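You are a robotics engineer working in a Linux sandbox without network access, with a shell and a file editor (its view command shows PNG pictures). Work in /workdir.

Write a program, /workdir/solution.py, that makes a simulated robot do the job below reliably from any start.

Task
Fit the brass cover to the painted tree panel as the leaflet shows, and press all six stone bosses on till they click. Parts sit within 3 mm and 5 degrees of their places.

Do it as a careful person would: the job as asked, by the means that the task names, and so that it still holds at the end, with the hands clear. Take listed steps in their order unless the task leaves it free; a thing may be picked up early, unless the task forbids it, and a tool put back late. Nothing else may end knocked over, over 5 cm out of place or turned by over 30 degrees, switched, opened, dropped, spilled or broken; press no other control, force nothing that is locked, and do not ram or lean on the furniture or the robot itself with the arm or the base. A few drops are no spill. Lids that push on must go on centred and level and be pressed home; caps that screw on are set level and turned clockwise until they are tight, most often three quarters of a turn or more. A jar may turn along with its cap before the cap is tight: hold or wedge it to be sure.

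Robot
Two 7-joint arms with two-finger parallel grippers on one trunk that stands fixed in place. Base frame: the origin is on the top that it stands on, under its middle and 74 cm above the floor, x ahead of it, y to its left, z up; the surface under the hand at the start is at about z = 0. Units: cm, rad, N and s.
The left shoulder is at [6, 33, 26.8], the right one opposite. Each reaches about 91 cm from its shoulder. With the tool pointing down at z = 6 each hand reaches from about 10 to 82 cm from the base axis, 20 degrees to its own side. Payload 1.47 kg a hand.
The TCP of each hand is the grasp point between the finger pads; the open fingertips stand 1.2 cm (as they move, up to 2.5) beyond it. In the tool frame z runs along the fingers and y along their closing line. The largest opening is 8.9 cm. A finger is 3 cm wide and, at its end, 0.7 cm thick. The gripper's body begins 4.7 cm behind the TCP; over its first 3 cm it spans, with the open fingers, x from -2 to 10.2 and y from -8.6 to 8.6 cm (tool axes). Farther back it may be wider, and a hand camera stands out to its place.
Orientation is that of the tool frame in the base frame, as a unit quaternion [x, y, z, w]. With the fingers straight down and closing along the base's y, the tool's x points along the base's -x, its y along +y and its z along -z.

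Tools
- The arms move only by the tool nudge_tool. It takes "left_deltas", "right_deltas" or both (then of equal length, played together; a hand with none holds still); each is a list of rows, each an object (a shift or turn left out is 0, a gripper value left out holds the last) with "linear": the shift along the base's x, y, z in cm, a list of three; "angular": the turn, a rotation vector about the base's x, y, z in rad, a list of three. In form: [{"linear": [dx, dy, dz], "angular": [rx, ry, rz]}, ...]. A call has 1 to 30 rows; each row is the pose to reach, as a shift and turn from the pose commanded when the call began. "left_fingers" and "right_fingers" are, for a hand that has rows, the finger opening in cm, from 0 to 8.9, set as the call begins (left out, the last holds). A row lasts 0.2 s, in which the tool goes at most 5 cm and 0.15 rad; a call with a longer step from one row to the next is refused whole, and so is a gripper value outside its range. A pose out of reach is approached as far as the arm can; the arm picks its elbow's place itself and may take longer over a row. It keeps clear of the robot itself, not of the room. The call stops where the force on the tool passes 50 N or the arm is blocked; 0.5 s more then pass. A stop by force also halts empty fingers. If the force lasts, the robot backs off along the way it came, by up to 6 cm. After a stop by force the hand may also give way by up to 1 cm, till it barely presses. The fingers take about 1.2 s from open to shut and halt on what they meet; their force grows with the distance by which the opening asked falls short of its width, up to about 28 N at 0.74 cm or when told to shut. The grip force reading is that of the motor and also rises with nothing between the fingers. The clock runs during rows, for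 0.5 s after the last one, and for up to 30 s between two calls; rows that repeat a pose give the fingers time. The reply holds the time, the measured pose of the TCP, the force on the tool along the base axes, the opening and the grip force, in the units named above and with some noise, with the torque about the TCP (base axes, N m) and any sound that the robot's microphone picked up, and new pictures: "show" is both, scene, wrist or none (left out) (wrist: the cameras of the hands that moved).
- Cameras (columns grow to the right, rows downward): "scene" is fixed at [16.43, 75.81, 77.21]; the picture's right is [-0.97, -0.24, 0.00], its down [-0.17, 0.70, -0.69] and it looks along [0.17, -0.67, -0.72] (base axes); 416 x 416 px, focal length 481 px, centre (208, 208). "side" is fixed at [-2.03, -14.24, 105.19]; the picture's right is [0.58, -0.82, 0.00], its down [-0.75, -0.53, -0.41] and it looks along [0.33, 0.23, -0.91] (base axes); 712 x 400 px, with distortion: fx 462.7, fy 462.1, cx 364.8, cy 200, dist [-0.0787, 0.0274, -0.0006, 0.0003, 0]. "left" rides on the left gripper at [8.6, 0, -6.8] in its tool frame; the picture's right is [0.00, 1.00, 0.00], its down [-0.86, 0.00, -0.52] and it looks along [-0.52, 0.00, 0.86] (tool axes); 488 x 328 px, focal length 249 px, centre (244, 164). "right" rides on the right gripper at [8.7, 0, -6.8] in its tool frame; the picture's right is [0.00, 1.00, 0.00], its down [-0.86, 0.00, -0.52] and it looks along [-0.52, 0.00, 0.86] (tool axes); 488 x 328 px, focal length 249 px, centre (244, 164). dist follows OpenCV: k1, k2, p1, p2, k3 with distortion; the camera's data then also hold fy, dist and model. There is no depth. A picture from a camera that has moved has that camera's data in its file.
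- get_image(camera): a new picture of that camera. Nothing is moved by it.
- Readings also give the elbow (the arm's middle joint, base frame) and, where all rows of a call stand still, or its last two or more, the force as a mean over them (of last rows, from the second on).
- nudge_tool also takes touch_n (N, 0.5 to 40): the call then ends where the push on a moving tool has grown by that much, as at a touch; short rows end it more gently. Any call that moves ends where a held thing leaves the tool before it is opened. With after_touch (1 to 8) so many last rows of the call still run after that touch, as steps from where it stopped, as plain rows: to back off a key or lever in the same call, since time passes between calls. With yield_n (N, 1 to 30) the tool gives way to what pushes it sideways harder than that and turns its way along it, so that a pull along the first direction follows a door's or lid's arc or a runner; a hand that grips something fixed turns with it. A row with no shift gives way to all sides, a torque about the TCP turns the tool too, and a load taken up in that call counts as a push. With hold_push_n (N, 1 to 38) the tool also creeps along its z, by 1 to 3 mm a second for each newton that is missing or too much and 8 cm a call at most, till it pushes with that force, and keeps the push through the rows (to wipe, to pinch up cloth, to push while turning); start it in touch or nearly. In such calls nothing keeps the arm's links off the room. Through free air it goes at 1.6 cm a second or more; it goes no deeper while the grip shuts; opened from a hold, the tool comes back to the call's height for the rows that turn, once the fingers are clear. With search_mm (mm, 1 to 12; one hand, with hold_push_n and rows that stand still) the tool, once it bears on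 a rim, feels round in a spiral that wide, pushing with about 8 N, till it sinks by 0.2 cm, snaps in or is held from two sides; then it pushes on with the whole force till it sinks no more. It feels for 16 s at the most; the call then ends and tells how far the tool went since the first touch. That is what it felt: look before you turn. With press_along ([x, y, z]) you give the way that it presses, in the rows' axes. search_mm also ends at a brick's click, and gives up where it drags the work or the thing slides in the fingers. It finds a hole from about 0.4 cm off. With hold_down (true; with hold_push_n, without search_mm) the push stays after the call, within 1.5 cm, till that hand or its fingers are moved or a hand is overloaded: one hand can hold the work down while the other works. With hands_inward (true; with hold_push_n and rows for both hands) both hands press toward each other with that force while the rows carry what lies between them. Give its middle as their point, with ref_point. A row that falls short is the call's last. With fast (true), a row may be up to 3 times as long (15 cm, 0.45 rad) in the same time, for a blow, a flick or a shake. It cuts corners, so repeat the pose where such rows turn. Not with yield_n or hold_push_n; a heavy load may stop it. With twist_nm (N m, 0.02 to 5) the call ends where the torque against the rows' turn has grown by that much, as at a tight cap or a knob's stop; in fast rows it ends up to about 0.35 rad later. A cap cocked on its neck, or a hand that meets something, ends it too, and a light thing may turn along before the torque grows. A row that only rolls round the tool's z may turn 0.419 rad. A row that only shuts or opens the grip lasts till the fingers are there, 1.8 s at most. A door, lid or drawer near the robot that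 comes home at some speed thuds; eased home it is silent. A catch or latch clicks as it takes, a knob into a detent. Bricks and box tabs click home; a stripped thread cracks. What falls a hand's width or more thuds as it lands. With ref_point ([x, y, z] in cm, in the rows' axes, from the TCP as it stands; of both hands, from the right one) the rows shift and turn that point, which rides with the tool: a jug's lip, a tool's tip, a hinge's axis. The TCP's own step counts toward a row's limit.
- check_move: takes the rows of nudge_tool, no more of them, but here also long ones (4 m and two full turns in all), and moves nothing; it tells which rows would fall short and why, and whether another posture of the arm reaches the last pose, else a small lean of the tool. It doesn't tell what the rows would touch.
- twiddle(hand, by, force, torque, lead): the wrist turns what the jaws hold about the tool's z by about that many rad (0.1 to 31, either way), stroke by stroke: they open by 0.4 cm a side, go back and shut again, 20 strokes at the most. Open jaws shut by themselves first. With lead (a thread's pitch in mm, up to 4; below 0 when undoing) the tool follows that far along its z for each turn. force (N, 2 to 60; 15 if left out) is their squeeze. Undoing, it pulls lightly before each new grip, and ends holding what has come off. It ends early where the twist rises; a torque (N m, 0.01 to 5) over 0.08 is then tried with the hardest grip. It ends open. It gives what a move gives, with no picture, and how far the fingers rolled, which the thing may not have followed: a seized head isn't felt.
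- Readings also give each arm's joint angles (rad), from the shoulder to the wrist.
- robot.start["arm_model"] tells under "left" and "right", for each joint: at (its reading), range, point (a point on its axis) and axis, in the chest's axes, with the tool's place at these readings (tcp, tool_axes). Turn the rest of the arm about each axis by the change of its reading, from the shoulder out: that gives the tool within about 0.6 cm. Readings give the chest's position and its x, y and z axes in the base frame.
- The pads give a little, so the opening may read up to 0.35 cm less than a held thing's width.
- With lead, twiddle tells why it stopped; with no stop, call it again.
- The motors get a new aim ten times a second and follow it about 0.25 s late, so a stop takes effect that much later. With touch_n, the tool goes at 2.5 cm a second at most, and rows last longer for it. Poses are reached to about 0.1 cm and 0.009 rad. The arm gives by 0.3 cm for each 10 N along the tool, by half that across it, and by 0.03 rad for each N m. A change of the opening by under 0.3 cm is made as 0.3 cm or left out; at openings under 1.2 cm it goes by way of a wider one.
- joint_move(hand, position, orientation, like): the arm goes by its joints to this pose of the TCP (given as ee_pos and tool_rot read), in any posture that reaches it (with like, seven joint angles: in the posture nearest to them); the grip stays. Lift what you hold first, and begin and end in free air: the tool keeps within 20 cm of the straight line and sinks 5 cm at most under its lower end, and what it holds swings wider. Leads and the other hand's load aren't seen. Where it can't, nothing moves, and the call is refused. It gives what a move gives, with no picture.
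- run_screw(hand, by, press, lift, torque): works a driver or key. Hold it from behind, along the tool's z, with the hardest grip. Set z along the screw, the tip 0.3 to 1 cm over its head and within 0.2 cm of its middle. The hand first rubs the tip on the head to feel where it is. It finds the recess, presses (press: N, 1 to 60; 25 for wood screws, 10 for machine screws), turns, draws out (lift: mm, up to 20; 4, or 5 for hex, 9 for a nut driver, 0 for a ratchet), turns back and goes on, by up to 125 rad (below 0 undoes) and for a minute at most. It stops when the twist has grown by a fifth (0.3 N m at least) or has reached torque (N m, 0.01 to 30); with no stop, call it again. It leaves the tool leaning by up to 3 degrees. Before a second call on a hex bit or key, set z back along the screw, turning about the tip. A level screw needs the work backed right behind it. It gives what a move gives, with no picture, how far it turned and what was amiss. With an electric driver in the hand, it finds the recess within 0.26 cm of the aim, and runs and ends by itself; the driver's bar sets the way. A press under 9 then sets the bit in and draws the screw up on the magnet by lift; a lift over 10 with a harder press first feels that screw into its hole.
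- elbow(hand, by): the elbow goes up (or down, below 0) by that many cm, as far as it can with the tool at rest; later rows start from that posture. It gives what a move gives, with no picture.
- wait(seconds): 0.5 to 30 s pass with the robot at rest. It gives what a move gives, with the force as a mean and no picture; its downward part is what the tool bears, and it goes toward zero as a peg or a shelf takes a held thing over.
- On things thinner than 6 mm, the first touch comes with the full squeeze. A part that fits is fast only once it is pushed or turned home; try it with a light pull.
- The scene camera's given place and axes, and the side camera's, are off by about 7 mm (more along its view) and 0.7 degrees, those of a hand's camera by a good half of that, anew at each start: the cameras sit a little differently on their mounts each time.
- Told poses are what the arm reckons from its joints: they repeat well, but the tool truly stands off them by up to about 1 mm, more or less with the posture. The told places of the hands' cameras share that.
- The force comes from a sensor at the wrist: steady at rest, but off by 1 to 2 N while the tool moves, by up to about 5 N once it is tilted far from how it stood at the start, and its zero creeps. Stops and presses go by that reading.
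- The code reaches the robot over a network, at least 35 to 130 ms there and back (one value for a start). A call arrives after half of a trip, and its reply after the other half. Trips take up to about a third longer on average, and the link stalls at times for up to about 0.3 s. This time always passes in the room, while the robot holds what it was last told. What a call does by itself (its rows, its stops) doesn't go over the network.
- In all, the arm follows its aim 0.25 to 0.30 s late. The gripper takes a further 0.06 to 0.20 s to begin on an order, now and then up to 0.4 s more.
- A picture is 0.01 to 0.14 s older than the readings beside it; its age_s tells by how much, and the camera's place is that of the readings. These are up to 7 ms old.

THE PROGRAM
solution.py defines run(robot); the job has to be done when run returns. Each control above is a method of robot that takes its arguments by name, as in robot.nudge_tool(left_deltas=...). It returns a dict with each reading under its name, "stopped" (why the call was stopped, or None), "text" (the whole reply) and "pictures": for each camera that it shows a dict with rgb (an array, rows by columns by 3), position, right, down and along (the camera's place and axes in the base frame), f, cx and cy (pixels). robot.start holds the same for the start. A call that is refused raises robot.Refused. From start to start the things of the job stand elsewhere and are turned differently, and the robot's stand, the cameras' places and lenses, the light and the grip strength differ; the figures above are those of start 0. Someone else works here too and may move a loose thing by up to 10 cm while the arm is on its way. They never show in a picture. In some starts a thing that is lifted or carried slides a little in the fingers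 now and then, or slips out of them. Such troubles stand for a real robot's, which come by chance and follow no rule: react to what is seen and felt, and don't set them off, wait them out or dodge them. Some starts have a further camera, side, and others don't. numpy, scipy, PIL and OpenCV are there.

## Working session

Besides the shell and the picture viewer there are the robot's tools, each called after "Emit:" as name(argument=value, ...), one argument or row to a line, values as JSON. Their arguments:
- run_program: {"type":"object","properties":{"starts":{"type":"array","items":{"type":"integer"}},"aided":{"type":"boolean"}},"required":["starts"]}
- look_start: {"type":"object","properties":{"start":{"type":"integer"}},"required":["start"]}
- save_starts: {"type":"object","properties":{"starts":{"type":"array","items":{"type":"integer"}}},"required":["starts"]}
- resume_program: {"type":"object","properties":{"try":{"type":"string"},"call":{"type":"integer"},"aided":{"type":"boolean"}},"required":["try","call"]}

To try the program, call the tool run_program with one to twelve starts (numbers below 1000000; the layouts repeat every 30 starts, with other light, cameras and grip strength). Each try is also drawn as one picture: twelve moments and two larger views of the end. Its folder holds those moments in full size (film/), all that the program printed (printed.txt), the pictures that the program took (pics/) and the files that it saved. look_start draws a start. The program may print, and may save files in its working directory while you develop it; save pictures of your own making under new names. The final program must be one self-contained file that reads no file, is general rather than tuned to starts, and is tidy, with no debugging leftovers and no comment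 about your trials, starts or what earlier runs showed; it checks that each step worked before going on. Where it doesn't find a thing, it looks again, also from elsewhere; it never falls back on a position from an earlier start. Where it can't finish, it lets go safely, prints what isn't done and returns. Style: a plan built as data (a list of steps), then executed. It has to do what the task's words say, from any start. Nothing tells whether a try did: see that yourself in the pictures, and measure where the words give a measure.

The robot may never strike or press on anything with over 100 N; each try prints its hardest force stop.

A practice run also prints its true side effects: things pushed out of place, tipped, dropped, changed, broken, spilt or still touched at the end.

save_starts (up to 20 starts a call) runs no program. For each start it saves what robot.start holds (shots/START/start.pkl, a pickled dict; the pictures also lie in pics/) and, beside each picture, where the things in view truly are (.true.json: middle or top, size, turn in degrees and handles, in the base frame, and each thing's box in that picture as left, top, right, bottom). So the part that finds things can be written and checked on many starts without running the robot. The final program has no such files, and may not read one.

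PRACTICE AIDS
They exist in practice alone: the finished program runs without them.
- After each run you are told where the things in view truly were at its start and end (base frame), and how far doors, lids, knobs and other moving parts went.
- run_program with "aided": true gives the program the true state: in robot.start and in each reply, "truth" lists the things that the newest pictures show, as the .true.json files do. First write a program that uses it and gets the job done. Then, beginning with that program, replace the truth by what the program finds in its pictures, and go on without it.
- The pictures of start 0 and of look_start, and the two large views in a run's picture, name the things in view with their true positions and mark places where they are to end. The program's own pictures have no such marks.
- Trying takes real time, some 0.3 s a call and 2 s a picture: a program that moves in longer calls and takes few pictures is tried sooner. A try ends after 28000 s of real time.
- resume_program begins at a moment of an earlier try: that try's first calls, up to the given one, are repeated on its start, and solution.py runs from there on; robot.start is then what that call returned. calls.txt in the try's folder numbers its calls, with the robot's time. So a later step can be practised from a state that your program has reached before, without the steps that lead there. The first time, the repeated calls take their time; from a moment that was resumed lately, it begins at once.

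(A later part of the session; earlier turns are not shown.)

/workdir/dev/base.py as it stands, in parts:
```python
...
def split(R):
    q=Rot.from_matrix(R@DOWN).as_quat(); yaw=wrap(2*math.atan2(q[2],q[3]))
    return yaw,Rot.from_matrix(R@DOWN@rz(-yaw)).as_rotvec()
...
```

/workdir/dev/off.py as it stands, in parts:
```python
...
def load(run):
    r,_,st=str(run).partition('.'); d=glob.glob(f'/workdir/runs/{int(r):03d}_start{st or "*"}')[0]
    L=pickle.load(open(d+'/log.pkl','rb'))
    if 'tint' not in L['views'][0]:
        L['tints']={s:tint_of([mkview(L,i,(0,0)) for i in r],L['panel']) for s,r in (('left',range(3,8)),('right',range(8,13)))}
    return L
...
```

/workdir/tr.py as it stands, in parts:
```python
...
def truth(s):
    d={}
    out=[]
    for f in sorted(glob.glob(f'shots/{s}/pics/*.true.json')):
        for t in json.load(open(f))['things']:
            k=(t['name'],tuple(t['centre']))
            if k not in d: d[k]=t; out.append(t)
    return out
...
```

```bash
cd /workdir && cat src/30_hand.py src/40_grasp.py
```

```text
class Setback(Exception):
    """Something went wrong that a fresh attempt may put right."""


class Link:
    """The robot, its latest readings and the sounds heard since they were last cleared."""

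    def __init__(self, robot):
        self.robot, self.reading, self.sounds = robot, robot.start, []

    def call(self, control, **arguments):
        try:
            reply = getattr(self.robot, control)(**arguments)
        except self.robot.Refused as refusal:
            raise Setback(f"{control} was refused: {refusal}") from refusal
        if "time" in reply:
            self.reading = reply
        if reply.get("heard"):
            self.sounds.append(str(reply["heard"]))
        return reply


class Hand:
    """One arm with its gripper and camera. Its poses are in the frame that both hands share."""

    def __init__(self, link, side):
        self.link, self.side = link, side
        self.arm = Arm(link.robot.start, side)
        self.other = self.room = self.held = None
        self.mount, self.offset, self.tint = np.eye(4), np.eye(4), np.zeros(2)
        self.width = 0.0

    def read(self, name):
        return np.array(self.link.reading[f"{self.side}_{name}"], float)

    @property
    def tool(self):
        return self.offset @ pose(Rotation.from_quat(self.read("tool_rot")).as_matrix(), self.read("ee_pos"))

    @property
    def posture(self):
        return self.read("joint angles")

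    @property
    def force(self):
        return self.read("wrist_force")

    @property
    def opening(self):
        return float(self.read("gripper_width"))

    def view(self, picture=None):
        picture = picture or self.link.call("get_image", camera=self.side)["pictures"][self.side]
        return View(picture, self.tool, self.opening, self.offset, self.mount, self.tint)

    def is_nearer_to(self, point):
        return (point[1] > self.room.panel[1, 3]) == (self.side == "left")

    def parking(self):
        outward = 20 if self.side == "left" else -20
        return shift(*SHOULDERS[self.side], 42) @ turn(Z, outward) @ shift(31) @ turn(Z, 180) @ DOWN

    def parked_posture(self):
        return self.arm.solve(self.parking()[None])[0][0]

    def links_clear(self, postures, other_posture=None):
        """Whether the arm, in each posture, keeps off the room and off the other arm."""
        links = self.arm.links(postures)
        other_posture = self.other.posture if other_posture is None else other_posture
        others = self.other.arm.links(other_posture[None])[0]
        clear = np.linalg.norm(links[:, 3:, None] - others, axis=-1).min((1, 2)) > 12
        if self.room:
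            outer = links[:, 6:-3]
            clear &= (outer[..., 2] - 5.5 > look_up(self.room.for_links, outer)).all(1)
        return clear

    def way_is_clear(self, start, end):
        """Whether the joints can go evenly from one posture to another."""
        count = int(np.abs(end - start).max() / 0.07) + 3
        postures = np.linspace(start, end, count)[1:-1]
        if not self.links_clear(postures).all():
            return False
        if self.room is None:
            return True
        points = gripper_points(round(self.opening, 1))
        if self.held:
            points = np.vstack([points, apply(self.held.pose, self.held.kind.points)])
        points = apply(self.arm.forward(postures)[0], points)
        return self.room.spare(points - 0.3 * Z).min() >= 4

    def rate(self, tools, opening):
        """A cost for standing at each pose, infinite where the arm or the gripper has no room."""
        costs = np.array([np.inf, 5, 2.5, 1, 0.3, 0])[self.room.spare(apply(tools, gripper_points(opening)))]
        free = np.isfinite(costs)
        if free.any():
            postures, fine = self.arm.solve(tools[free])
            fine &= self.links_clear(postures, self.other.parked_posture())
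            margins = np.minimum(postures - self.arm.limits[:, 0], self.arm.limits[:, 1] - postures)
            strain = (3 * np.maximum(0.6 - margins, 0).sum(1) + 2 * np.maximum(-postures[:, 1] - 0.8, 0)
                      + 2 * np.maximum(0.9 - postures[:, 3], 0) + 3 * np.maximum(0.4 - np.abs(postures[:, 5]), 0))
            costs[free] += np.where(fine, strain + 0.15 * np.abs(postures[:, 6]), np.inf)
        return costs

    def travel(self, goal):
        """Go by the joints to a pose in free air, over higher stations where the way is not clear."""
        def raised(tool, height):
            inward = (30 - tool[0, 3]) * 0.4
            return shift(inward, 0, max(0, height - tool[2, 3])) @ tool

        here = self.tool
        routes = [[]] + [[raised(end, height) for end in ends] for height in (13, 17, 24, 36)
                         for ends in ([goal], [here], [here, goal])]
        routes += [[raised(here, 30), self.parking(), raised(goal, 30)], [self.parking()]]
        for route in routes:
            stations = np.array(route + [goal])
            postures, reached = self.arm.solve(stations)
            if reached.all() and all(map(self.way_is_clear, [self.posture, *postures], postures)):
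                break
        else:
            raise Setback(f"the {self.side} hand finds no clear way")
        for station, posture in zip(stations, postures):
            told = inverse(self.offset) @ station
            self.link.call("joint_move", hand=self.side, position=told[:3, 3].tolist(),
                           orientation=Rotation.from_matrix(told[:3, :3]).as_quat().tolist(), like=posture.tolist())
            if not self.arrived(station):
                raise Setback(f"the {self.side} hand was stopped on its way: {self.link.reading['stopped']}")

    def slide(self, goal, pace=3.0, rests=0, opening=None, **options):
        """Go straight to a pose by so many cm a row. Tells whether the hand got there unhindered."""
        start, end = inverse(self.offset) @ self.tool, inverse(self.offset) @ goal
        move, rotation = end[:3, 3] - start[:3, 3], rotation_between(start, end)
        count = int(np.clip(np.ceil(max(np.linalg.norm(move) / pace, np.linalg.norm(rotation) / 0.1)), 1, 30 - rests))
        shares = np.minimum(np.arange(1, count + rests + 1) / count, 1)
        options[f"{self.side}_deltas"] = [{"linear": (share * move).tolist(), "angular": (share * rotation).tolist()}
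                                          for share in shares]
        if opening is not None:
            options[f"{self.side}_fingers"] = float(opening)
        self.link.call("nudge_tool", **options)
        return self.arrived(goal)

    def arrived(self, goal):
        there = distance(self.tool, goal) < 0.5 and np.linalg.norm(rotation_between(self.tool, goal)) < 0.04
        return there and not self.link.reading["stopped"]

    def set_fingers(self, opening):
        self.slide(self.tool, opening=opening)

    def rise(self, height, pace=1.2):
        return self.slide(shift(z=height) @ self.tool, pace)


# ---------------------------------------------------------------- choosing grasps and places

BITE = 0.3
CARRY_HEIGHT = 8.0
LET_GO = 0.8


@dataclass(eq=False)
class Grasp:
    """How a hand takes a part: the tool's pose, the part's width there and the opening on the way in."""
    hand: Hand
    part: Part
    tool: np.ndarray
    width: float
    opening: float
    cost: float

    @property
    def held(self):
        return Part(self.part.kind, inverse(self.tool) @ self.part.pose)


def is_level(part):
    return tilt_of(part.pose) < 0.5


def pinches(part):
    """Places to pinch a part, as (point, closing line, width, cost) in its own frame."""
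    kind, up = part.kind, part.pose[2, :3]
    if kind.form == "strip":
        line, width = (Y, 2.4) if abs(up[2]) > 0.7 else (Z, PLATE)
        return [(along * X, sense * line, width, 0.15 * abs(along))
                for along in (0, 1.8, -1.8, 3.5, -3.5, 5.5, -5.5) for sense in (1, -1)]
    if kind.form == "arch":
        radials = [(turn(Z, angle)[:3, 0], abs(angle) / 10) for angle in (0, 15, -15, 30, -30)]
        return [(3.45 * radial, sense * radial, 1.85, cost) for radial, cost in radials for sense in (1, -1)]
    across = np.cross(Z, up) if np.hypot(*up[:2]) > 0.01 else X
    lines = [turn(Z, angle)[:3, :3] @ unit(across) for angle in range(0, 360, 15)]
    return [(np.zeros(3), line, 2 * kind.half_length, 5 * abs(line @ up)) for line in lines if abs(line @ up) < 0.2]


def grasps_of(part, hand, pitches, spots):
    """The hand's feasible grasps, with the tool pitched so and the pinch at such spots of the pads."""
    options = []
    for point, line, width, cost in pinches(part):
        line = part.pose[:3, :3] @ line
        down = unit(line * line[2] - Z)
        frame = pose(np.column_stack([np.cross(line, down), line, down]), apply(part.pose, [point])[0])
        for pitch, (aside, bite) in itertools.product(pitches, spots):
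            tool = frame @ turn(Y, pitch) @ shift(-aside, 0, bite - fingertip(width))
            options.append((tool, width, cost + abs(pitch) / 40 + abs(aside) + 4 * max(BITE - bite, 0)))
    tools, width = np.array([tool for tool, _, _ in options]), options[0][1]
    ratings = np.array([hand.rate(tools, width + gap) + cost for gap, cost in ((1.8, 0), (0.9, 1.5))])
    ratings += 2.5 * (not hand.is_nearer_to(part.pose[:3, 3]))
    return [Grasp(hand, part, tool, width, width + (1.8, 0.9)[rating.argmin()], cost + rating.min())
            for (tool, _, cost), rating in zip(options, ratings.T) if np.isfinite(rating.min())]


def seating(hand, held, width, seat):
    """The best pose of the tool for putting what it holds on its seat, and that pose's cost."""
    yaws = {"strip": (0, 180), "arch": (0,), "boss": range(0, 360, 15)}[held.kind.form]
    tools = np.array([seat @ turn(Z, yaw) @ inverse(held.pose) for yaw in yaws])
    costs = hand.rate(tools, width + LET_GO)
    return tools[costs.argmin()], costs.min()


def grasp_for_fitting(part, hands, seat):
    """The best grasp from straight above with which a level part can go on its seat, or None."""
    def total(grasp):
        held = grasp.held
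        end_in_sight = part.kind.form != "strip" or 6 < held.pose[0, 3] + part.kind.half_length < 8.5
        return grasp.cost + 4 * (not end_in_sight) + seating(grasp.hand, held, grasp.width, seat)[1]

    spots = [(0, BITE)] + ([(0.7, BITE), (-0.7, BITE)] if part.kind.form == "boss" else [])
    options = []
    for hand in hands if is_level(part) else []:
        grasps = sorted(grasps_of(part, hand, (0,), spots), key=lambda grasp: grasp.cost)
        options += [(total(grasp), grasp) for grasp in grasps[:3 if part.kind.form == "boss" else 14]]
    cost, grasp = min(options, key=lambda option: option[0], default=(np.inf, None))
    return grasp if np.isfinite(cost) else None


def rounds_left(kind, matrix):
    """How many more times a part let go in this attitude has to be taken up and turned, with a risk added."""
    tilt = tilt_of(matrix)
    if kind.form == "boss":
        return tilt / 100 if tilt <= 30 else 1 + abs(tilt - 85) / 200 if 65 <= tilt <= 110 else 2.5
    if tilt < 3:
        return 0
    rolled = kind.form == "strip" and abs(matrix[2, 0]) < 0.05 and 35 < tilt <= 52
    return 0.3 + tilt / 200 if rolled else np.inf


def releases(held, width):
    """Poses of the tool, best first, for setting what it holds down at the origin, each with a cost."""
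    upright = righted(DOWN @ held.pose) @ inverse(held.pose)
    orientations = [upright] + [DOWN @ turn(Y, pitch) for pitch in range(-20, 66, 5)]
    if held.kind.form == "strip":
        orientations += [turn(X, roll) @ DOWN for roll in (40, -40, 45, -45)]
    options = []
    for orientation in orientations:
        tool = placed(orientation, -orientation[:3, :3] @ held.pose[:3, 3])
        part_low = apply(tool @ held.pose, held.kind.vertices)[:, 2].min()
        fall = max(0, part_low + 0.22 - apply(tool, gripper_points(width + LET_GO))[:, 2].min())
        cost = 20 * rounds_left(held.kind, tool @ held.pose) + 6 * fall + (180 - tilt_of(tool)) / 40
        if fall < 0.7 and np.isfinite(cost):
            options.append((cost, shift(z=fall - part_low) @ tool))
    return sorted(options, key=lambda option: option[0])


def free_place(hand, held, width, near):
    """Where on the board or the table to set down what a hand holds: the tool's pose and a cost."""
    room = hand.room
    spots = GRID[::6, ::6][room.on_table[::6, ::6] & ~room.on_panel[::6, ::6]]
    spots[:, 2] = look_up(room.ground, spots)
    margin = 2.5 if held.kind.form == "boss" else 1.0
    highest, lowest = grown(room.heights[0], margin), -grown(-np.where(room.on_table, room.ground, -1), margin)
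    spots = spots[look_up(highest, spots) - look_up(lowest, spots) < 0.1]
    reaches = np.array([np.linalg.norm(spots[:, :2] - shoulder, axis=1) for shoulder in SHOULDERS.values()])
    remote = (np.linalg.norm(spots - near, axis=1) / 12 + np.maximum(np.abs(reaches - 45) - 13, 0).sum(0) / 6
              + 2 * (spots[:, 2] == 0) + 2 * (look_up(grown(room.tall, 9), spots) > 0))
    best = (None, np.inf)
    for cost, release in releases(held, width)[:4]:
        tools, costs = [], []
        for yaw in range(0, 360, 20):
            points = apply(turn(Z, yaw) @ release @ held.pose, held.kind.points[::3]) + spots[:, None]
            level = look_up(highest, points).max(1) - look_up(lowest, points).min(1) < 0.1
            for k in np.flatnonzero(level)[np.argsort(remote[level])][:30:4]:
                tools.append(shift(*spots[k]) @ turn(Z, yaw) @ release)
                costs.append(cost + remote[k])
        if tools and cost < best[1]:
            costs = np.array(costs) + hand.rate(np.array(tools), width + LET_GO)
            best = min(best, (tools[costs.argmin()], costs.min()), key=lambda option: option[1])
    return best


def grasp_for_turning(part, hands):
    """The best grasp with which a part can be set down nearer to upright and in the open, or None."""
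    spots = [(0, BITE), (0, 0.6), (0, 0.1)]
    if part.kind.form == "boss":
        spots += [(aside, bite) for aside in (-1.0, 1.0) for bite in (0.1, 0.3, 0.5)]
    ranked, outcomes = [], {}
    for hand in hands:
        for grasp in grasps_of(part, hand, (0, -10, -20, 10, 20, 35, 50, 60), spots):
            held = grasp.held
            key = tuple(np.round(np.r_[held.pose[:3, 2:].ravel(), abs(held.pose[0, 0])], 1))
            if key not in outcomes:
                outcomes[key] = min([cost for cost, _ in releases(held, grasp.width)], default=np.inf)
            ranked.append((grasp.cost + outcomes[key], grasp))
    for cost, grasp in sorted(ranked, key=lambda option: option[0])[:8]:
        if np.isfinite(cost + free_place(grasp.hand, grasp.held, grasp.width, part.pose[:3, 3])[1]):
            return grasp
    return None
```

```bash
cd /workdir && cat src/50_work.py src/60_plan.py
```

```text
# ---------------------------------------------------------------- the work

def sight(orientation, target, height, side=0.0, ahead=0.44):
    """The tool pose whose camera has a target in the clear part of its picture."""
    return placed(orientation, target) @ shift(ahead * height - 8.6, -side * height, 6.8 - height)


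class Worker:
    def __init__(self, robot):
        self.link = Link(robot)
        self.left, self.right = self.hands = [Hand(self.link, side) for side in ("left", "right")]
        self.left.other, self.right.other = self.right, self.left
        self.room = self.painting = None
        self.loose_counts = {LONG_STRIP: 2, SHORT_STRIP: 2, ARCH: 1, RED_BOSS: 4, GREEN_BOSS: 2}
        self.sighted = []

    def nearer_hand(self, point):
        return self.left if self.left.is_nearer_to(point) else self.right

    def make_way_for(self, hand):
        if distance(hand.other.tool, hand.other.parking()) > 2:
            hand.other.travel(hand.other.parking())

    def find_panel(self):
        """Find the panel and the leaflet, and calibrate both cameras on the panel."""
        views = [hand.view(self.link.robot.start["pictures"][hand.side]) for hand in self.hands]
        self.make_way_for(self.left)
        for x, y in ((32, 0), (32, 22), (36, -12), (42, 8)):
            self.left.travel(sight(turn(Z, 180) @ turn(Y, 31) @ DOWN, (x, y, 0), 38, ahead=0.6))
            views.append(self.left.view())
            panel = spot_panel(views[-1])
            leaflet = None if panel is None else spot_leaflet(views, panel)
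            if leaflet is not None:
                break
        else:
            raise Setback("the panel and the leaflet are not in sight")
        self.room = self.left.room = self.right.room = Room(panel, leaflet)
        panels = [self.calibrate(hand) for hand in self.hands]
        self.room = self.left.room = self.right.room = Room(panels[0], leaflet)
        self.right.offset = panels[0] @ inverse(panels[1])

    def calibrate(self, hand):
        self.make_way_for(hand)
        views, sense = [], 1 if hand is self.left else -1
        for yaw, height, side in ((90, 19, 0), (130, 28, 0.2), (180, 20, 0), (230, 28, -0.2), (270, 19, 0)):
            orientation = turn(Z, sense * yaw) @ DOWN
            hand.travel(sight(orientation, self.room.panel[:3, 3] + PANEL_TOP * Z, height, side, 0.52))
            views.append(hand.view())
        mount, panel, misfit = calibrate(views, self.room.panel)
        if misfit > 0.6:
            raise Setback("the panel's edges do not fit the pictures")
        hand.mount, hand.tint = mount, hand.tint + tint_of(views, panel)
        if hand is self.left:
            self.painting = Painting(views, panel, [self.room.clutter(view) for view in views])
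        return panel

    def look_round(self, target, height, hands, angles, yaws=range(0, 360, 30)):
        """Views of a point at some angles (aside, ahead), by the first hand that can take them with ease."""
        for hand in hands:
            stances = [(turn(Z, yaw) @ turn(Y, pitch) @ DOWN, abs(pitch) / 12)
                       for pitch in (0, 15, -15, 30) for yaw in yaws]
            tools = np.array([sight(orientation, target, height, *angle)
                              for orientation, _ in stances for angle in angles])
            ratings = hand.rate(shift(z=-1) @ tools, WIDE_OPEN)
            ratings += 0.3 * np.abs(hand.arm.solve(tools)[0] - hand.posture).max(1)
            costs = ratings.reshape(len(stances), -1).mean(1) + [cost for _, cost in stances]
            if np.isfinite(costs.min()):
                self.make_way_for(hand)
                if hand.opening < WIDE_OPEN - 1 and not hand.held:
                    hand.set_fingers(WIDE_OPEN)
                views = []
                for tool in tools.reshape(len(stances), -1, 4, 4)[costs.argmin()]:
                    hand.travel(tool)
                    views.append(hand.view())
                return views
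        raise Setback("no hand can look there")

    def survey(self):
        """Map the loose things on the whole table and list the parts among them."""
        views = []
        for hand in sorted(self.hands, key=lambda hand: -distance(hand.tool, hand.parking())):
            sense = 1 if hand is self.left else -1
            for x, y in ((8, 12), (8, 36), (-12, 36), (-12, 12)):
                target = apply(self.room.panel, [(x, sense * y, 0)])[0]
                views += self.look_round(target, 34, [hand, hand.other], [(0, 0.44)])
        self.room.carve(views)
        self.sighted = [self.recognise(rough, views) for rough in self.room.find_loose(self.loose_counts)]

    def recognise(self, rough, views):
        kinds = [kind for kind in KINDS if kind.form == rough.kind.form and self.loose_counts[kind]]
        return self.room.recognise(kinds, rough.pose, views)

    def inspect(self, sighted):
        """Look closely at a sighted part, and map what stands round it."""
        position = sighted.pose[:3, 3]
        hand = self.nearer_hand(position)
        heading = np.degrees(np.arctan2(sighted.pose[1, 0], sighted.pose[0, 0]))
        rough = Part(sighted.kind, shift(*position) @ turn(Z, heading))
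        if sighted.kind.form == "strip":
            yaws = [heading + half_turn + aside for half_turn in (0, 180) for aside in (0, 20, -20, 45, -45)]
            views = self.look_round(position, 24, [hand, hand.other], [(0.38, 0.47), (-0.38, 0.47)], yaws)
        else:
            angles = [(0.38, 0.5), (-0.38, 0.5), (0, 0.4 if sighted.kind is ARCH else 0.15)]
            views = self.look_round(position, 18, [hand, hand.other], angles)
        part = self.recognise(rough, views)
        seen = part.misfit < 0.2 and part.gain > 0.3 * part.kind.area * len(views)
        self.room.carve(views)
        return (part, views) if seen else (None, views)

    def locate(self, kind):
        """A loose part of a kind, closely seen, with the views of it."""
        for surveys in range(4):
            tried = []
            while True:
                alike = [part for part in self.sighted if part.kind.form == kind.form and part not in tried]
                if not alike:
                    break
                sighted = min(alike, key=lambda part: (part.kind is not kind, not is_level(part)))
                part, views = self.inspect(sighted)
                self.sighted.remove(sighted)
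                if part is None:
                    break
                self.sighted.append(part)
                tried.append(part)
                if part.kind is kind:
                    return part, views
            if surveys < 3:
                self.survey()
        raise Setback(f"no loose {kind.name} is to be seen")

    def pick(self, grasp):
        """Take a part, lift it and see how it sits in the fingers."""
        hand, part = grasp.hand, grasp.part
        self.make_way_for(hand)
        hand.travel(shift(z=max(5.0, CARRY_HEIGHT - part.pose[2, 3])) @ grasp.tool)
        view = hand.view()
        seen = self.room.evidence([view], part.pose[:3, 3]).judge(part.kind, part.pose)
        if seen.misfit > 0.35:
            raise Setback(f"the {part.kind.name} is no longer where it was")
        hand.slide(shift(z=2.5) @ grasp.tool, pace=1.0, rests=2, opening=grasp.opening)
        if not hand.slide(grasp.tool, pace=0.4, touch_n=6):
            raise Setback(f"the fingers met something on the way to the {part.kind.name}")
        hand.set_fingers(0)
        if not -0.5 < hand.opening - grasp.width < 0.3:
            raise Setback(f"the fingers did not close on the {part.kind.name}")
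        self.sighted.remove(part)
        slack = (inverse(hand.tool) @ grasp.tool)[:3, 3] * (1, 0, 1)
        hand.held, hand.width = Part(part.kind, shift(*slack) @ grasp.held.pose), grasp.width
        hand.rise(CARRY_HEIGHT - apply(part.pose, part.kind.vertices)[:, 2].min())
        self.check_hold(hand, hand.view())

    def check_hold(self, hand, view):
        """Make sure that the part is still in the fingers, and measure how it sits there."""
        kind = hand.held.kind
        if hand.opening < hand.width - 0.6:
            raise Setback(f"the {kind.name} slipped out of the fingers")
        others = [solid for part in self.sighted for solid in part.solids()]
        evidence = Evidence([view], [self.room.clutter(view) | view.cover(others, 4)])
        tool = hand.tool
        part = evidence.fit(kind, tool @ hand.held.pose, (0.5, 0.5, 0.03, 0.003, 0.003, 0.05 * (kind.form != "boss")))
        if part.misfit < 0.2 and not getattr(hand.held, "measured", 0):
            hand.held = Part(kind, inverse(tool) @ part.pose, part.misfit)
            hand.held.measured = 1

    def set_down(self, hand):
        """Put what the hand holds on a free place, as nearly upright as it can."""
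        tool, cost = free_place(hand, hand.held, hand.width, hand.tool[:3, 3] * (1, 1, 0))
        if not np.isfinite(cost):
            raise Setback(f"there is no free place for the {hand.held.kind.name}")
        hand.travel(shift(z=CARRY_HEIGHT - 2) @ tool)
        self.check_hold(hand, hand.view())
        hand.slide(shift(z=1.2) @ tool, pace=1.2)
        hand.slide(tool, pace=0.2, touch_n=3)
        self.sighted.append(Part(hand.held.kind, hand.tool @ hand.held.pose))
        self.let_go(hand)
        hand.rise(5)

    def let_go(self, hand):
        hand.set_fingers(hand.width + LET_GO)
        hand.held = None
        hand.slide(hand.tool @ shift(z=-2.5), pace=0.6)

    def fetch(self, kind, place):
        """A hand that holds a part of a kind, ready to put it in its place."""
        for _ in range(5):
            part, views = self.locate(kind)
            self.room.carve(views, without=part)
            grasp = grasp_for_fitting(part, self.hands, self.room.panel @ place)
            if grasp:
                self.pick(grasp)
                return grasp.hand
            grasp = grasp_for_turning(part, self.hands)
            if grasp is None:
                raise Setback(f"the {kind.name} cannot be grasped where it lies")
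            self.pick(grasp)
            self.set_down(grasp.hand)
        raise Setback(f"the {kind.name} does not come to lie flat")

    def follow_panel(self, hand, view):
        held = [apply(hand.tool, solid) for solid in hand.held.solids()] if hand.held else []
        panel = self.painting.follow(view, self.room.panel, self.room.clutter(view) | view.cover(held, 5))
        if panel is not None:
            self.room.panel = panel

    def put_on(self, hand, place):
        """Lower what the hand holds onto its pins, and let go of it there."""
        kind = hand.held.kind
        tool, cost = seating(hand, hand.held, hand.width, self.room.panel @ place)
        if not np.isfinite(cost):
            raise Setback(f"the {kind.name} cannot reach its place as it is held")
        seat = inverse(self.room.panel) @ tool @ hand.held.pose
        to_pin_tops = PIN_TOP - place[2, 3] + kind.underside
        hand.travel(shift(z=to_pin_tops + CARRY_HEIGHT - PIN_TOP) @ tool)
        view = hand.view()
        self.check_hold(hand, view)
        self.follow_panel(hand, view)
        tool = self.room.panel @ seat @ inverse(hand.held.pose)
        for gap in (1.0, 0.35):
            hand.slide(shift(z=to_pin_tops + gap) @ tool, pace=0.5)
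        self.link.sounds.clear()
        hand.slide(shift(z=-0.5) @ tool, pace=0.12, touch_n=7)
        allowed = 0.4 if kind.form == "boss" else 0.25
        self.note(hand, tool)
        if hand.tool[2, 3] - tool[2, 3] > allowed:
            hand.slide(hand.tool, rests=2, search_mm=3, hold_push_n=10)
            self.note(hand, tool)
        if hand.tool[2, 3] - tool[2, 3] > allowed:
            raise Setback(f"the {kind.name} does not go down on its pins")
        hand.view()
        self.let_go(hand)

    def note(self, hand, tool):
        print("DEPTH", np.round(hand.tool[:3, 3] - tool[:3, 3], 2), np.round(np.degrees(rotation_between(tool, hand.tool)), 1))

    def clicked(self):
        return any(word in sound for sound in self.link.sounds for word in ("snap", "click"))

    def press(self, hand, kind, place):
        """Press a boss with the shut fingertips, straight down and ever harder, till it clicks."""
        top = apply(self.room.panel @ place, [(0, 0, kind.vertices[:, 2].max())])[0]
        on_top = placed(hand.tool, top) @ shift(z=-fingertip(0))
        if self.clicked():
            return
        hand.set_fingers(0)
        hand.slide(shift(z=0.6) @ on_top, rests=2)
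        unloaded, pushed = hand.force, -0.45 * Z
        for force in (15, 30, 40, 47, 55):
            move = (hand.force - unloaded - force * Z) * ARM_GIVE + pushed * (force == 15)
            pushed = pushed * (force > 15) + move
            hand.slide(shift(*move) @ hand.tool, pace=0.2, rests=2)
            self.note(hand, on_top)
            if self.clicked() or self.link.reading["stopped"]:
                break
        hand.slide(shift(*-pushed) @ hand.tool, pace=0.6)
        if not self.clicked():
            print("NOCLICK")

    def fit(self, step):
        hand = self.fetch(step.kind, step.place)
        self.put_on(hand, step.place)
        if step.kind.form == "boss":
            self.press(hand, step.kind, step.place)
        hand.rise(5)
        self.follow_panel(hand, hand.view())
        self.room.places.append((step.kind, step.place))
        self.loose_counts[step.kind] -= 1
        self.room.update()

    def recover(self):
        """Bring both hands into free air, empty."""
        for hand in self.hands:
            if hand.held and hand.opening < hand.width - 0.6:
                hand.held = None
            if not hand.held and hand.tool[2, 3] < 10:
                hand.set_fingers(min(WIDE_OPEN, hand.opening + LET_GO))
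            if hand.tool[2, 3] < 11:
                hand.rise(11 - hand.tool[2, 3])
            if hand.held:
                self.set_down(hand)

    def carry_out(self, step):
        """Fit one part, with fresh attempts after setbacks. Tells whether it is done."""
        for _ in range(6):
            try:
                self.recover()
                self.fit(step)
                return True
            except Setback as setback:
                print(f"{step.name}: {setback}")
                self.sighted = []
        return False

    def stand_clear(self):
        self.recover()
        for hand in self.hands:
            self.make_way_for(hand)


# ---------------------------------------------------------------- the plan

@dataclass
class Step:
    """A part to fit, with its place in the panel's frame."""
    name: str
    kind: Kind
    place: np.ndarray


def build_plan():
    """The leaflet's steps, in its order."""
    plate, boss_height = PANEL_TOP + PLATE / 2, PANEL_TOP + PLATE + COLLAR / 2
    x, y = CORNER_PINS[0]
    corners = ["top left", "top right", "bottom left", "bottom right"]
    return [
        Step("right long strip", LONG_STRIP, shift(0, -y, plate)),
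        Step("left long strip", LONG_STRIP, shift(0, y, plate)),
        Step("top short strip", SHORT_STRIP, shift(x, 0, plate) @ turn(Z, 90)),
        Step("bottom short strip", SHORT_STRIP, shift(-x, 0, plate) @ turn(Z, 90)),
        *[Step(f"{corner} red boss", RED_BOSS, shift(*pin, boss_height)) for corner, pin in zip(corners, CORNER_PINS)],
        Step("arch", ARCH, shift(ARCH_PINS[0][0], 0, plate)),
        *[Step(f"{side} green boss", GREEN_BOSS, shift(*pin, boss_height))
          for side, pin in zip(("left", "right"), ARCH_PINS)],
    ]


def run(robot):
    worker, undone = Worker(robot), build_plan()
    try:
        worker.find_panel()
        worker.survey()
        while undone and worker.carry_out(undone[0]):
            undone.pop(0)
        worker.stand_clear()
    except Setback as setback:
        print(f"Stopped: {setback}")
    print("Not done: " + ", ".join(step.name for step in undone) if undone else "The cover is fitted.")
```

```bash
cd /workdir && cat dev/debug.py dev/off.py dev/fitsheet.py dev/rerec.py tr.py; ls runs | tail -30; nproc; free -g
```

```text
# ======== DEV ONLY ========
import pickle as _pk, time as _tm, traceback as _tb
np.set_printoptions(suppress=True, linewidth=200, precision=2)
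_LOG = {'views': [], 'fits': []}
_T0 = _tm.time()
def _say(*a):
    print(*a, flush=True)
def _desc(T):
    return '%s yaw %.1f tilt %.1f' % (np.round(T[:3, 3], 2), np.degrees(np.arctan2(T[1, 0], T[0, 0])), tilt_of(T))
_oview = Hand.view
def _view(self, picture=None):
    truth = None
    if picture is None:
        r = self.link.call("get_image", camera=self.side); picture = r["pictures"][self.side]; truth = r.get('truth')
    v = _oview(self, picture)
    v.index = len(_LOG['views'])
    _LOG['views'].append(dict(side=self.side, jpg=cv2.imencode('.png', picture['rgb'])[1], pic={k: x for k, x in picture.items() if k != 'rgb'}, tool=self.tool, opening=self.opening, offset=self.offset, mount=self.mount, tint=self.tint, truth=truth, time=self.link.reading['time']))
    return v
Hand.view = _view
_ocall = Link.call
_N = [0]
def _call(self, control, **k):
    _N[0] += 1
    r = _ocall(self, control, **k)
    if control != 'get_image' and 'time' in r:
        side = k.get('hand') or ('left' if 'left_deltas' in k else 'right' if 'right_deltas' in k else _call.side)
        _call.side = side
        opts = {a: (round(b, 2) if isinstance(b, float) else b) for a, b in k.items() if a not in ('left_deltas', 'right_deltas', 'position', 'orientation', 'like', 'hand')}
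        extra = [l for l in r['text'].split('\n') if not l.startswith(('left', 'right', 'time', 'chest', 'head pan'))]
        _say('   .%d t%.0f %s %s %s -> %s F%s w%.2f %s' % (_N[0], r['time'], control[:5], side[0], opts or '', r[side + '_ee_pos'], r[side + '_wrist_force'], r[side + '_gripper_width'], ' | '.join(e[:70] for e in extra)))
    return r
_call.side = 'left'
Link.call = _call
_ocal = calibrate
def calibrate(views, panel):
    m, p, e = _ocal(views, panel)
    _say('CAL mount', np.round(m[:3, 3], 3), np.round(np.degrees(Rotation.from_matrix(m[:3, :3]).as_rotvec()), 2), 'panel', np.round(p[:2, 3], 3), '%.2f' % np.degrees(np.arctan2(p[1, 0], p[0, 0])), 'misfit %.3f' % e)
    return m, p, e
_oroom = Room.__init__
def _room(self, panel, leaflet):
    _oroom(self, panel, leaflet); _LOG['panel'] = panel; _LOG['leaflet'] = leaflet
    _say('ROOM panel', _desc(panel), 'leaflet', _desc(leaflet))
Room.__init__ = _room
_DEPTH = [0]
_ofit = Evidence.fit
def _fit(self, kind, guess, *a, **k):
    p = _ofit(self, kind, guess, *a, **k)
    if not _DEPTH[0]:
        _LOG['fits'].append(dict(how='fit', kind=kind.name, guess=guess, views=[v.index for v in self.views], pose=p.pose, misfit=p.misfit, ignored=[np.packbits(m) for m in self.ignored]))
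        _say(' FIT#%d' % (len(_LOG['fits']) - 1), kind.name, [v.index for v in self.views], _desc(p.pose), 'moved', np.round((inverse(guess) @ p.pose)[:3, 3], 2), np.round(np.degrees(rotation_between(np.eye(4), inverse(guess) @ p.pose)), 1), 'misfit %.3f gain %.2f' % (p.misfit, p.gain / kind.area / len(self.views)))
    return p
Evidence.fit = _fit
_orec = Worker.recognise
def _rec(self, rough, views):
    _DEPTH[0] += 1; t = _tm.time()
    p = _orec(self, rough, views)
    _DEPTH[0] -= 1
    _LOG['fits'].append(dict(how='rec', kind=p.kind.name, guess=rough.pose, views=[v.index for v in views], pose=p.pose, misfit=p.misfit))
    _say(' REC#%d' % (len(_LOG['fits']) - 1), p.kind.name, [v.index for v in views], _desc(p.pose), 'misfit %.3f gain %.2f' % (p.misfit, p.gain / p.kind.area / len(views)), str(getattr(p, 'debug', '')).replace('np.float64', ''), '%.1fs' % (_tm.time() - t))
    return p
Worker.recognise = _rec
_opick = Worker.pick
def _pick(self, g):
    _say('PICK', g.hand.side, g.part.kind.name, 'tool', _desc(g.tool), 'held', _desc(g.held.pose), 'open %.1f cost %.1f' % (g.opening, g.cost))
    return _opick(self, g)
Worker.pick = _pick
_oset = Setback.__init__
def _set(self, *a):
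    _oset(self, *a); _say('SETBACK', *a)
Setback.__init__ = _set
_ofollow = Painting.follow
def _follow(self, view, panel, hidden):
    self.debug = None
    r = _ofollow(self, view, panel, hidden)
    _say(' PANEL v%d' % view.index, None if r is None else _desc(r), self.debug and (np.round(self.debug[0] * (1, 1, 57.3, 1), 2), '%.2f %.2f' % self.debug[1:]))
    return r
Painting.follow = _follow
_ocarry = Worker.carry_out
def _carry(self, step):
    _say('STEP', step.name, 't%.0f' % self.link.reading['time'])
    return _ocarry(self, step)
Worker.carry_out = _carry
_ojudge = Evidence.judge
def _judge(self, kind, matrix, patches=None):
    p = _ojudge(self, kind, matrix, patches)
    if patches is None:
        _LOG['fits'].append(dict(how='judge', kind=kind.name, guess=matrix, views=[v.index for v in self.views], pose=p.pose, misfit=p.misfit, ignored=[np.packbits(m) for m in self.ignored]))
        _say(' JUDGE#%d' % (len(_LOG['fits']) - 1), kind.name, [v.index for v in self.views], 'misfit %.3f gain %.2f' % (p.misfit, p.gain / kind.area / len(self.views)))
    return p
Evidence.judge = _judge
_ofree = free_place
def free_place(hand, held, width, near):
    T, c = _ofree(hand, held, width, near)
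    _say(' FREE', None if T is None else (_desc(T), _desc(T @ held.pose)), '%.1f' % c)
    return T, c
def _wrap(body):
    def wrapped(robot):
        try:
            body(robot)
        except Exception:
            _say(_tb.format_exc())
        _pk.dump(_LOG, open('log.pkl', 'wb'))
        _say('real %.0f s, cpu %.0f s' % (_tm.time() - _T0, _tm.process_time()))
        _say(' ' * 2500)
    return wrapped
if 'run' in globals():
    run = _wrap(run)
"""offline helpers: exec(open('dev/off.py').read())"""
import glob, pickle, sys, json, time
src=''.join(open(f).read() for f in sorted(glob.glob('/workdir/src/*.py')))
open('/tmp/clean_src.py','w').write(src)
exec(compile(src,'/tmp/clean_src.py','exec'))
np.set_printoptions(suppress=True, linewidth=200, precision=2)
KINDS_BY={k.name:k for k in (LONG_STRIP,SHORT_STRIP,ARCH,RED_BOSS,GREEN_BOSS)}
def load(run):
    r,_,st=str(run).partition('.'); d=glob.glob(f'/workdir/runs/{int(r):03d}_start{st or "*"}')[0]
    L=pickle.load(open(d+'/log.pkl','rb'))
    if 'tint' not in L['views'][0]:
        L['tints']={s:tint_of([mkview(L,i,(0,0)) for i in r],L['panel']) for s,r in (('left',range(3,8)),('right',range(8,13)))}
    return L
def mkview(L,i,tint=None):
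    e=L['views'][i]
    pic=dict(e['pic']); pic['rgb']=cv2.imdecode(e['jpg'],1)
    v=View(pic,e['tool'],e['opening'],e['offset'],e['mount'],tint if tint is not None else e.get('tint',L.get('tints',{}).get(e['side'],(0,0)))); v.raw=pic['rgb']; v.index=i; v.side=e['side']
    return v
def desc(T): return '%s yaw %.1f tilt %.1f' % (np.round(T[:3, 3], 2), np.degrees(np.arctan2(T[1, 0], T[0, 0])), tilt_of(T))
def crop(v,parts,size=300,img=None,margin=1.0,outline=True):
    pts=np.vstack([v.project(apply(p.pose,p.kind.vertices)) for p in parts])
    sc=v.lens[0,0]/distance(v.camera,parts[0].pose)
    c=(pts.min(0)+pts.max(0))/2; h=(pts.max(0)-pts.min(0)).max()/2+margin*sc
    k=size/(2*h)
    M=np.array([[k,0,size/2-k*c[0]],[0,k,size/2-k*c[1]]])
    im=v.raw if img is None else np.dstack([np.clip(img*255,0,255)]*3).astype(np.uint8) if img.ndim==2 else img
    out=cv2.warpAffine(im,M,(size,size),flags=cv2.INTER_CUBIC)
    if outline:
      for p,col in zip(parts,[(0,255,255),(255,0,255),(255,255,255)]*3):
        m=np.zeros((size,size),np.uint8)
        for s in p.solids(): fill(m,v.project(s)@M[:,:2].T+M[:,2])
        cs,_=cv2.findContours(m,cv2.RETR_LIST,cv2.CHAIN_APPROX_NONE); cv2.drawContours(out,cs,-1,col,1)
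        if p.kind.stone is not None:
            m=np.zeros((size,size),np.uint8); fill(m,v.project(apply(p.pose,p.kind.stone))@M[:,:2].T+M[:,2])
            cs,_=cv2.findContours(m,cv2.RETR_LIST,cv2.CHAIN_APPROX_NONE); cv2.drawContours(out,cs,-1,col,1)
    return out
def sheet(tiles,cols,name='/workdir/v.png'):
    h,w=tiles[0].shape[:2]
    tiles=list(tiles)+[np.zeros((h,w,3),np.uint8)]*(-len(tiles)%cols)
    im=np.vstack([np.hstack(tiles[i:i+cols]) for i in range(0,len(tiles),cols)])
    cv2.imwrite(name,im[...,::-1])
def label(im,t):
    im=np.ascontiguousarray(im); cv2.putText(im,t,(3,12),cv2.FONT_HERSHEY_SIMPLEX,0.4,(255,255,255),1); return im
exec(open('/workdir/dev/off.py').read())
# usage: fitsheet.py run k1 k2 ...   (SIZE env)
import os
L=load(sys.argv[1]); size=int(os.environ.get('SIZE',200))
room=Room(L['panel'],L['leaflet'])
tiles=[]
for k in map(int,sys.argv[2:]):
    f=L['fits'][k]; p=Part(KINDS_BY[f['kind']],f['pose'])
    vs=[mkview(L,i) for i in f['views']]
    ign=[np.unpackbits(m).reshape(v.shape)>0 for m,v in zip(f['ignored'],vs)] if 'ignored' in f else room.evidence(vs,f['guess'][:3,3]).ignored
    n=0
    for v,m in zip(vs,ign):
        if not v.inside(v.project(p.pose[None,:3,3]))[0] and len(vs)>3: continue
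        n+=1
        if n>int(os.environ.get('MAXV',3)): break
        im=np.dstack([v.part*255,v.part*255*(1-v.bore),np.maximum(v.part*255*(1-np.maximum(*v.stone.values())),0)]).astype(np.uint8); im[m]=im[m]//2+np.array([0,0,100],np.uint8)
        tiles+=[label(crop(v,[p],size,outline=False),'%d v%d'%(k,v.index)),crop(v,[p],size,im)]
sheet(tiles,int(os.environ.get('COLS',1200//size)))
exec(open('/workdir/dev/off.py').read())
for run in sys.argv[1:]:
    L=load(run); print(L.get('tints'))
    room=Room(L['panel'],L['leaflet'])
    for k,f in enumerate(L['fits']):
        if f['how']!='rec': continue
        kind=KINDS_BY[f['kind']]; vs=[mkview(L,i) for i in f['views']]; t=time.time()
        q=room.recognise([x for x in KINDS if x.form==kind.form],f['guess'],vs)
        print(k,len(vs),q.kind.name,desc(q.pose),'%.3f %.2f'%(q.misfit,q.gain/q.kind.area/len(vs)),getattr(q,'debug',''),'%.1fs'%(time.time()-t))
import json,glob,sys
def truth(s):
    d={}
    out=[]
    for f in sorted(glob.glob(f'shots/{s}/pics/*.true.json')):
        for t in json.load(open(f))['things']:
            k=(t['name'],tuple(t['centre']))
            if k not in d: d[k]=t; out.append(t)
    return out
if __name__=='__main__':
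  for s in sys.argv[1:]:
    print('==',s)
    for t in truth(s): print('  ',t['name'],t['centre'],t['size'],t['yaw'],t['tilt'],t['foot_top_z'], {k:v for k,v in t.items() if k not in('name','centre','size','yaw','tilt','foot_top_z','box')})
003_start10
004_start10
005_start10
006_start0
007_start10
008_start10
009_start10
009_start25
010_start0
010_start1
010_start11
010_start12
010_start13
010_start14
010_start15
010_start16
010_start2
010_start20
010_start22
010_start23
011_start25
2
               total        used        free      shared  buff/cache   available
Mem:               3           0           3           0           0           3
Swap:              0           0           0
```

```bash
cd /workdir && python3 - <<'E'
from tr import truth
for s in range(30):
    T=truth(s)
    pan=[t for t in T if 'panel' in t['name']][0]
    px,py=pan['centre'][:2]
    lf=[t for t in T if 'leaf' in t['name']]
    o=[]
    for t in T:
        n=t['name']
        if any(k in n for k in ('strip','boss','arch')):
            c=t['centre']
            o.append('%s(%.0f,%.0f%s)'%({'long':'L','short':'S','red':'r','green':'g','brass':'A'}.get(n.split()[0],n), c[0]-px,c[1]-py, (' t%d'%t['tilt']) if t['tilt']>2 else ''))
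    print(s,'P(%.0f,%.0f)'%(px,py),'lf(%.0f,%.0f)'%(lf[0]['centre'][0]-px,lf[0]['centre'][1]-py) if lf else '', ' '.join(o))
E
```

```text
0 P(36,0) lf(26,0) L(-0,12) L(-1,24) S(7,-17) S(-1,-30) A(-15,-19 t12) r(6,43 t180) r(-16,16 t36) r(-16,33 t41) r(10,34) g(-18,25 t133) g(-10,41)
1 P(31,-5) lf(26,0) L(2,17) L(17,40 t90) S(11,-24) S(5,-24) A(-13,-16) r(-10,12) r(-8,36) r(-16,21 t37) r(-2,38) g(10,26) g(-18,11 t133)
2 P(36,-10) lf(26,-5) L(2,17) L(-16,30 t18) S(11,-29) S(2,-30) A(-16,-4 t20) r(16,36) r(-9,38) r(-2,11) r(-14,8) g(4,37) g(8,32)
3 P(36,-10) lf(26,0) L(2,17) L(2,24) S(16,-26 t10) S(-1,-23) A(-12,-16) r(-11,33) r(7,29) r(3,37) r(9,33) g(-4,11) g(14,37)
4 P(36,0) lf(26,0) L(2,17) L(12,24) S(10,-20) S(3,-23) A(-10,-26) r(1,40) r(-13,17) r(10,43 t144) r(-6,21) g(-13,32) g(-7,37)
5 P(36,-15) lf(26,0) L(14,24) L(-10,24) S(6,-14) S(3,-28) A(-11,-27) r(-10,11) r(-2,35) r(-10,35) r(7,38) g(-9,42) g(-3,41 t90)
6 P(36,-10) lf(26,0) L(-11,40 t7) L(-0,40) S(-13,-27) S(8,-20) A(-4,-18) r(10,40) r(14,5) r(-6,30) r(-14,6) g(9,35) g(-3,15)
7 P(31,0) lf(26,0) L(11,42) L(1,26) S(-0,-19) S(5,-24) A(-12,-26) r(-8,13) r(12,35) r(-4,41 t39) r(6,24) g(-15,20) g(-11,39)
8 P(36,0) lf(26,0) L(2,17) L(-7,23) S(12,-30) S(2,-19) A(2,-34) r(13,33) r(3,29) r(15,43 t144) r(-5,39) g(6,34) g(13,27)
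9 P(36,-5) lf(26,0) L(-10,19) L(-15,2) S(-11,-28) S(7,-28) A(-12,-16) r(11,28) r(4,13) r(18,36 t144) r(6,24) g(12,24) g(-15,32)
10 P(36,-10) lf(26,0) L(-12,36) L(-5,33) S(3,-16) S(3,-34) A(-14,-23) r(8,26) r(-9,14) r(-14,17) r(-13,24) g(6,13) g(6,17)
11 P(36,-15) lf(26,0) L(4,13) L(4,21) S(13,-33) S(-2,-29) A(-12,-19) r(-6,39) r(-18,37 t135) r(15,28) r(-14,28) g(-3,34) g(8,43 t133)
12 P(31,-5) lf(26,0) L(-6,41 t6) L(2,24) S(12,-29) S(3,-33) A(-10,-23) r(1,39) r(13,9) r(7,36) r(-20,25 t86) g(13,30) g(-12,30)
13 P(36,-5) lf(26,0) L(0,14) L(2,24) S(16,-30 t10) S(-6,-28) A(-17,-13 t16) r(12,30) r(-13,29) r(-7,39) r(-15,35) g(-17,12 t133) g(16,37)
14 P(36,-10) lf(26,0) L(2,17) L(-13,28) S(11,-24) S(-2,-29) A(-4,-18) r(14,30) r(-19,40 t180) r(1,34) r(-14,1) g(-10,36) g(9,42 t133)
15 P(36,-10) lf(26,-5) L(-15,38) L(-8,23) S(11,-24) S(-7,-28) A(-9,-18) r(-15,16) r(13,38) r(6,35) r(-3,45 t90) g(8,14) g(8,44 t90)
16 P(31,-5) lf(26,0) L(-9,18) L(-14,29) S(11,-24) S(2,-30) A(-10,-22) r(11,36) r(14,45 t90) r(-13,38) r(-19,3 t144) g(10,22) g(-7,38)
17 P(36,5) lf(26,0) L(-18,12) L(2,24) S(-9,-11) S(2,-25) A(-13,-20) r(12,29) r(8,15) r(-1,41 t38) r(-6,39) g(-7,18) g(-12,31)
18 P(31,-5) lf(26,0) L(2,17) L(2,24) S(11,-24) S(4,-27) A(-9,-29) r(-5,37) r(16,32) r(-14,17) r(-11,23) g(15,27) g(4,34)
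19 P(36,0) lf(26,0) L(3,26) L(-16,32 t10) S(11,-24) S(4,-21) A(-12,-17) r(-8,12) r(-2,18) r(11,35) r(-16,16) g(12,41) g(5,36)
20 P(36,0) lf(26,0) L(-4,28) L(11,35) S(10,-30) S(1,-24) A(-15,-23 t11) r(-11,22) r(20,28 t90) r(-3,41 t35) r(-7,13) g(-14,7) g(-15,16)
21 P(31,-5) lf(26,0) L(-11,39) L(-6,20) S(16,-29 t12) S(5,-24) A(-7,-27) r(15,28) r(9,22) r(11,37) r(-14,6) g(16,24) g(-4,35)
22 P(31,0) lf(26,0) L(13,-0) L(2,24) S(11,-20) S(0,-18) A(-14,-25) r(5,36) r(-12,24) r(-2,35) r(-12,30) g(0,13) g(16,25)
23 P(36,0) lf(26,0) L(3,16) L(4,26) S(9,-34) S(1,-20) A(-13,-19) r(0,45 t90) r(5,12) r(-9,34) r(-4,36) g(18,40 t133) g(11,38)
24 P(36,-10) lf(26,0) L(2,17) L(2,24) S(16,-28 t11) S(0,-31) A(-8,-14) r(1,35) r(-17,19 t90) r(8,30) r(-14,-0) g(-12,33) g(15,30)
25 P(31,-5) lf(26,0) L(4,16) L(-4,22) S(13,-18) S(5,-24) A(-5,-24) r(-9,39) r(13,7) r(13,32) r(-9,32) g(-14,4) g(4,38)
26 P(36,-10) lf(26,0) L(-5,36) L(2,24) S(12,-33) S(5,-24) A(-10,-21) r(-9,11) r(16,38) r(-5,28) r(-16,25 t41) g(12,33) g(-16,18)
27 P(36,-10) lf(26,0) L(2,17) L(-16,23 t6) S(15,-29 t12) S(2,-30) A(-12,-16) r(13,4) r(7,32) r(-16,36 t43) r(-12,13) g(-13,30) g(6,38)
28 P(31,-5) lf(26,0) L(3,15) L(2,24) S(11,-24) S(5,-31) A(-8,-15) r(2,31) r(11,30) r(-3,35) r(14,37) g(-13,37) g(-11,12)
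29 P(31,-5) lf(26,0) L(-18,4) L(-8,25) S(11,-24) S(4,-34) A(3,-19) r(-14,36) r(13,39) r(20,32 t90) r(-7,41 t34) g(12,12) g(9,31)
```

```bash
cd /workdir && for s in 0 14 15 12 20; do echo == $s; grep -E "SETBACK|Stopped|Not done" runs/010_start$s/printed.txt | cut -c1-330 | head -4; done; cat runs/010_start0/calls.txt | tail -5 | cut -c1-400; python3 -c "
import pickle
s=pickle.load(open('shots/0/start.pkl','rb'))
print(s['arm_model']['left'])
print(s.keys())"
```

```text
== 0
SETBACK the short brass strip slipped out of the fingers
SETBACK the right hand was stopped on its way: stopped (right hand): the held thing left the tool; the commanded pose is now the measured one
SETBACK joint_move was refused: it found no way there; nothing moved
SETBACK the red stone boss slipped out of the fingers
== 14
SETBACK joint_move was refused: it found no way there; nothing moved
SETBACK joint_move was refused: it found no way there; nothing moved
SETBACK joint_move was refused: it found no way there; nothing moved
SETBACK joint_move was refused: it found no way there; nothing moved
== 15
SETBACK the long brass strip slipped out of the fingers
SETBACK the fingers did not close on the short brass strip
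SETBACK joint_move was refused: it found no way there; nothing moved
SETBACK joint_move was refused: it found no way there; nothing moved
== 12
SETBACK the right hand finds no clear way
SETBACK the right hand finds no clear way
SETBACK the right hand finds no clear way
SETBACK the right hand finds no clear way
== 20
SETBACK the left hand finds no clear way
SETBACK the left hand finds no clear way
SETBACK the left hand finds no clear way
SETBACK the left hand finds no clear way
514 783.3 s joint_move
515 783.4 s get_image
516 785.5 s joint_move
517 785.6 s get_image
518 790.8 s joint_move
{'at': [-0.87319, -0.62849, 0.60476, 2.33438, 0.34854, 1.35961, 2.7016], 'range': [[-3.05433, 3.05433], [-2.02458, 2.05949], [-3.05433, 3.05433], [-0.05236, 3.15905], [-3.05433, 3.05433], [-1.65806, 3.10669], [-3.05433, 3.05433]], 'point': [[6.0, 33.0, 0.0], [6.0, 33.0, 0.0], [-5.07, 19.8, 23.7], [-0.53, 20.56, 26.24], [32.28, 33.07, 26.17], [32.28, 33.07, 26.17], [39.15, 36.3, 16.47]], 'axis': [[0.0, 0.0, -1.0], [-0.7664, 0.6424, 0.0], [0.3777, 0.4506, -0.8089], [-0.3351, 0.8809, 0.3343], [-0.8847, -0.4162, 0.2099], [-0.4256, 0.9049, 0.0004], [0.0005, -0.0002, 1.0]], 'slides': [False, False, False, False, False, False, False], 'tcp': [39.14, 36.3, 1.49], 'tool_axes': [[-1.0, 0.0003, 0.0005], [0.0003, 1.0, 0.0002], [-0.0005, 0.0002, -1.0]]}
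dict_keys(['stopped', 'text', 'time', 'left_ee_pos', 'left_tool_rot', 'left_wrist_force', 'left_wrist_torque', 'left_gripper_width', 'left_grip_force', 'left_joint angles', 'left_elbow', 'right_ee_pos', 'right_tool_rot', 'right_wrist_force', 'right_wrist_torque', 'right_gripper_width', 'right_grip_force', 'right_joint angles', 'right_elbow', 'chest position', 'chest axes', 'pictures', 'arm_model'])
```

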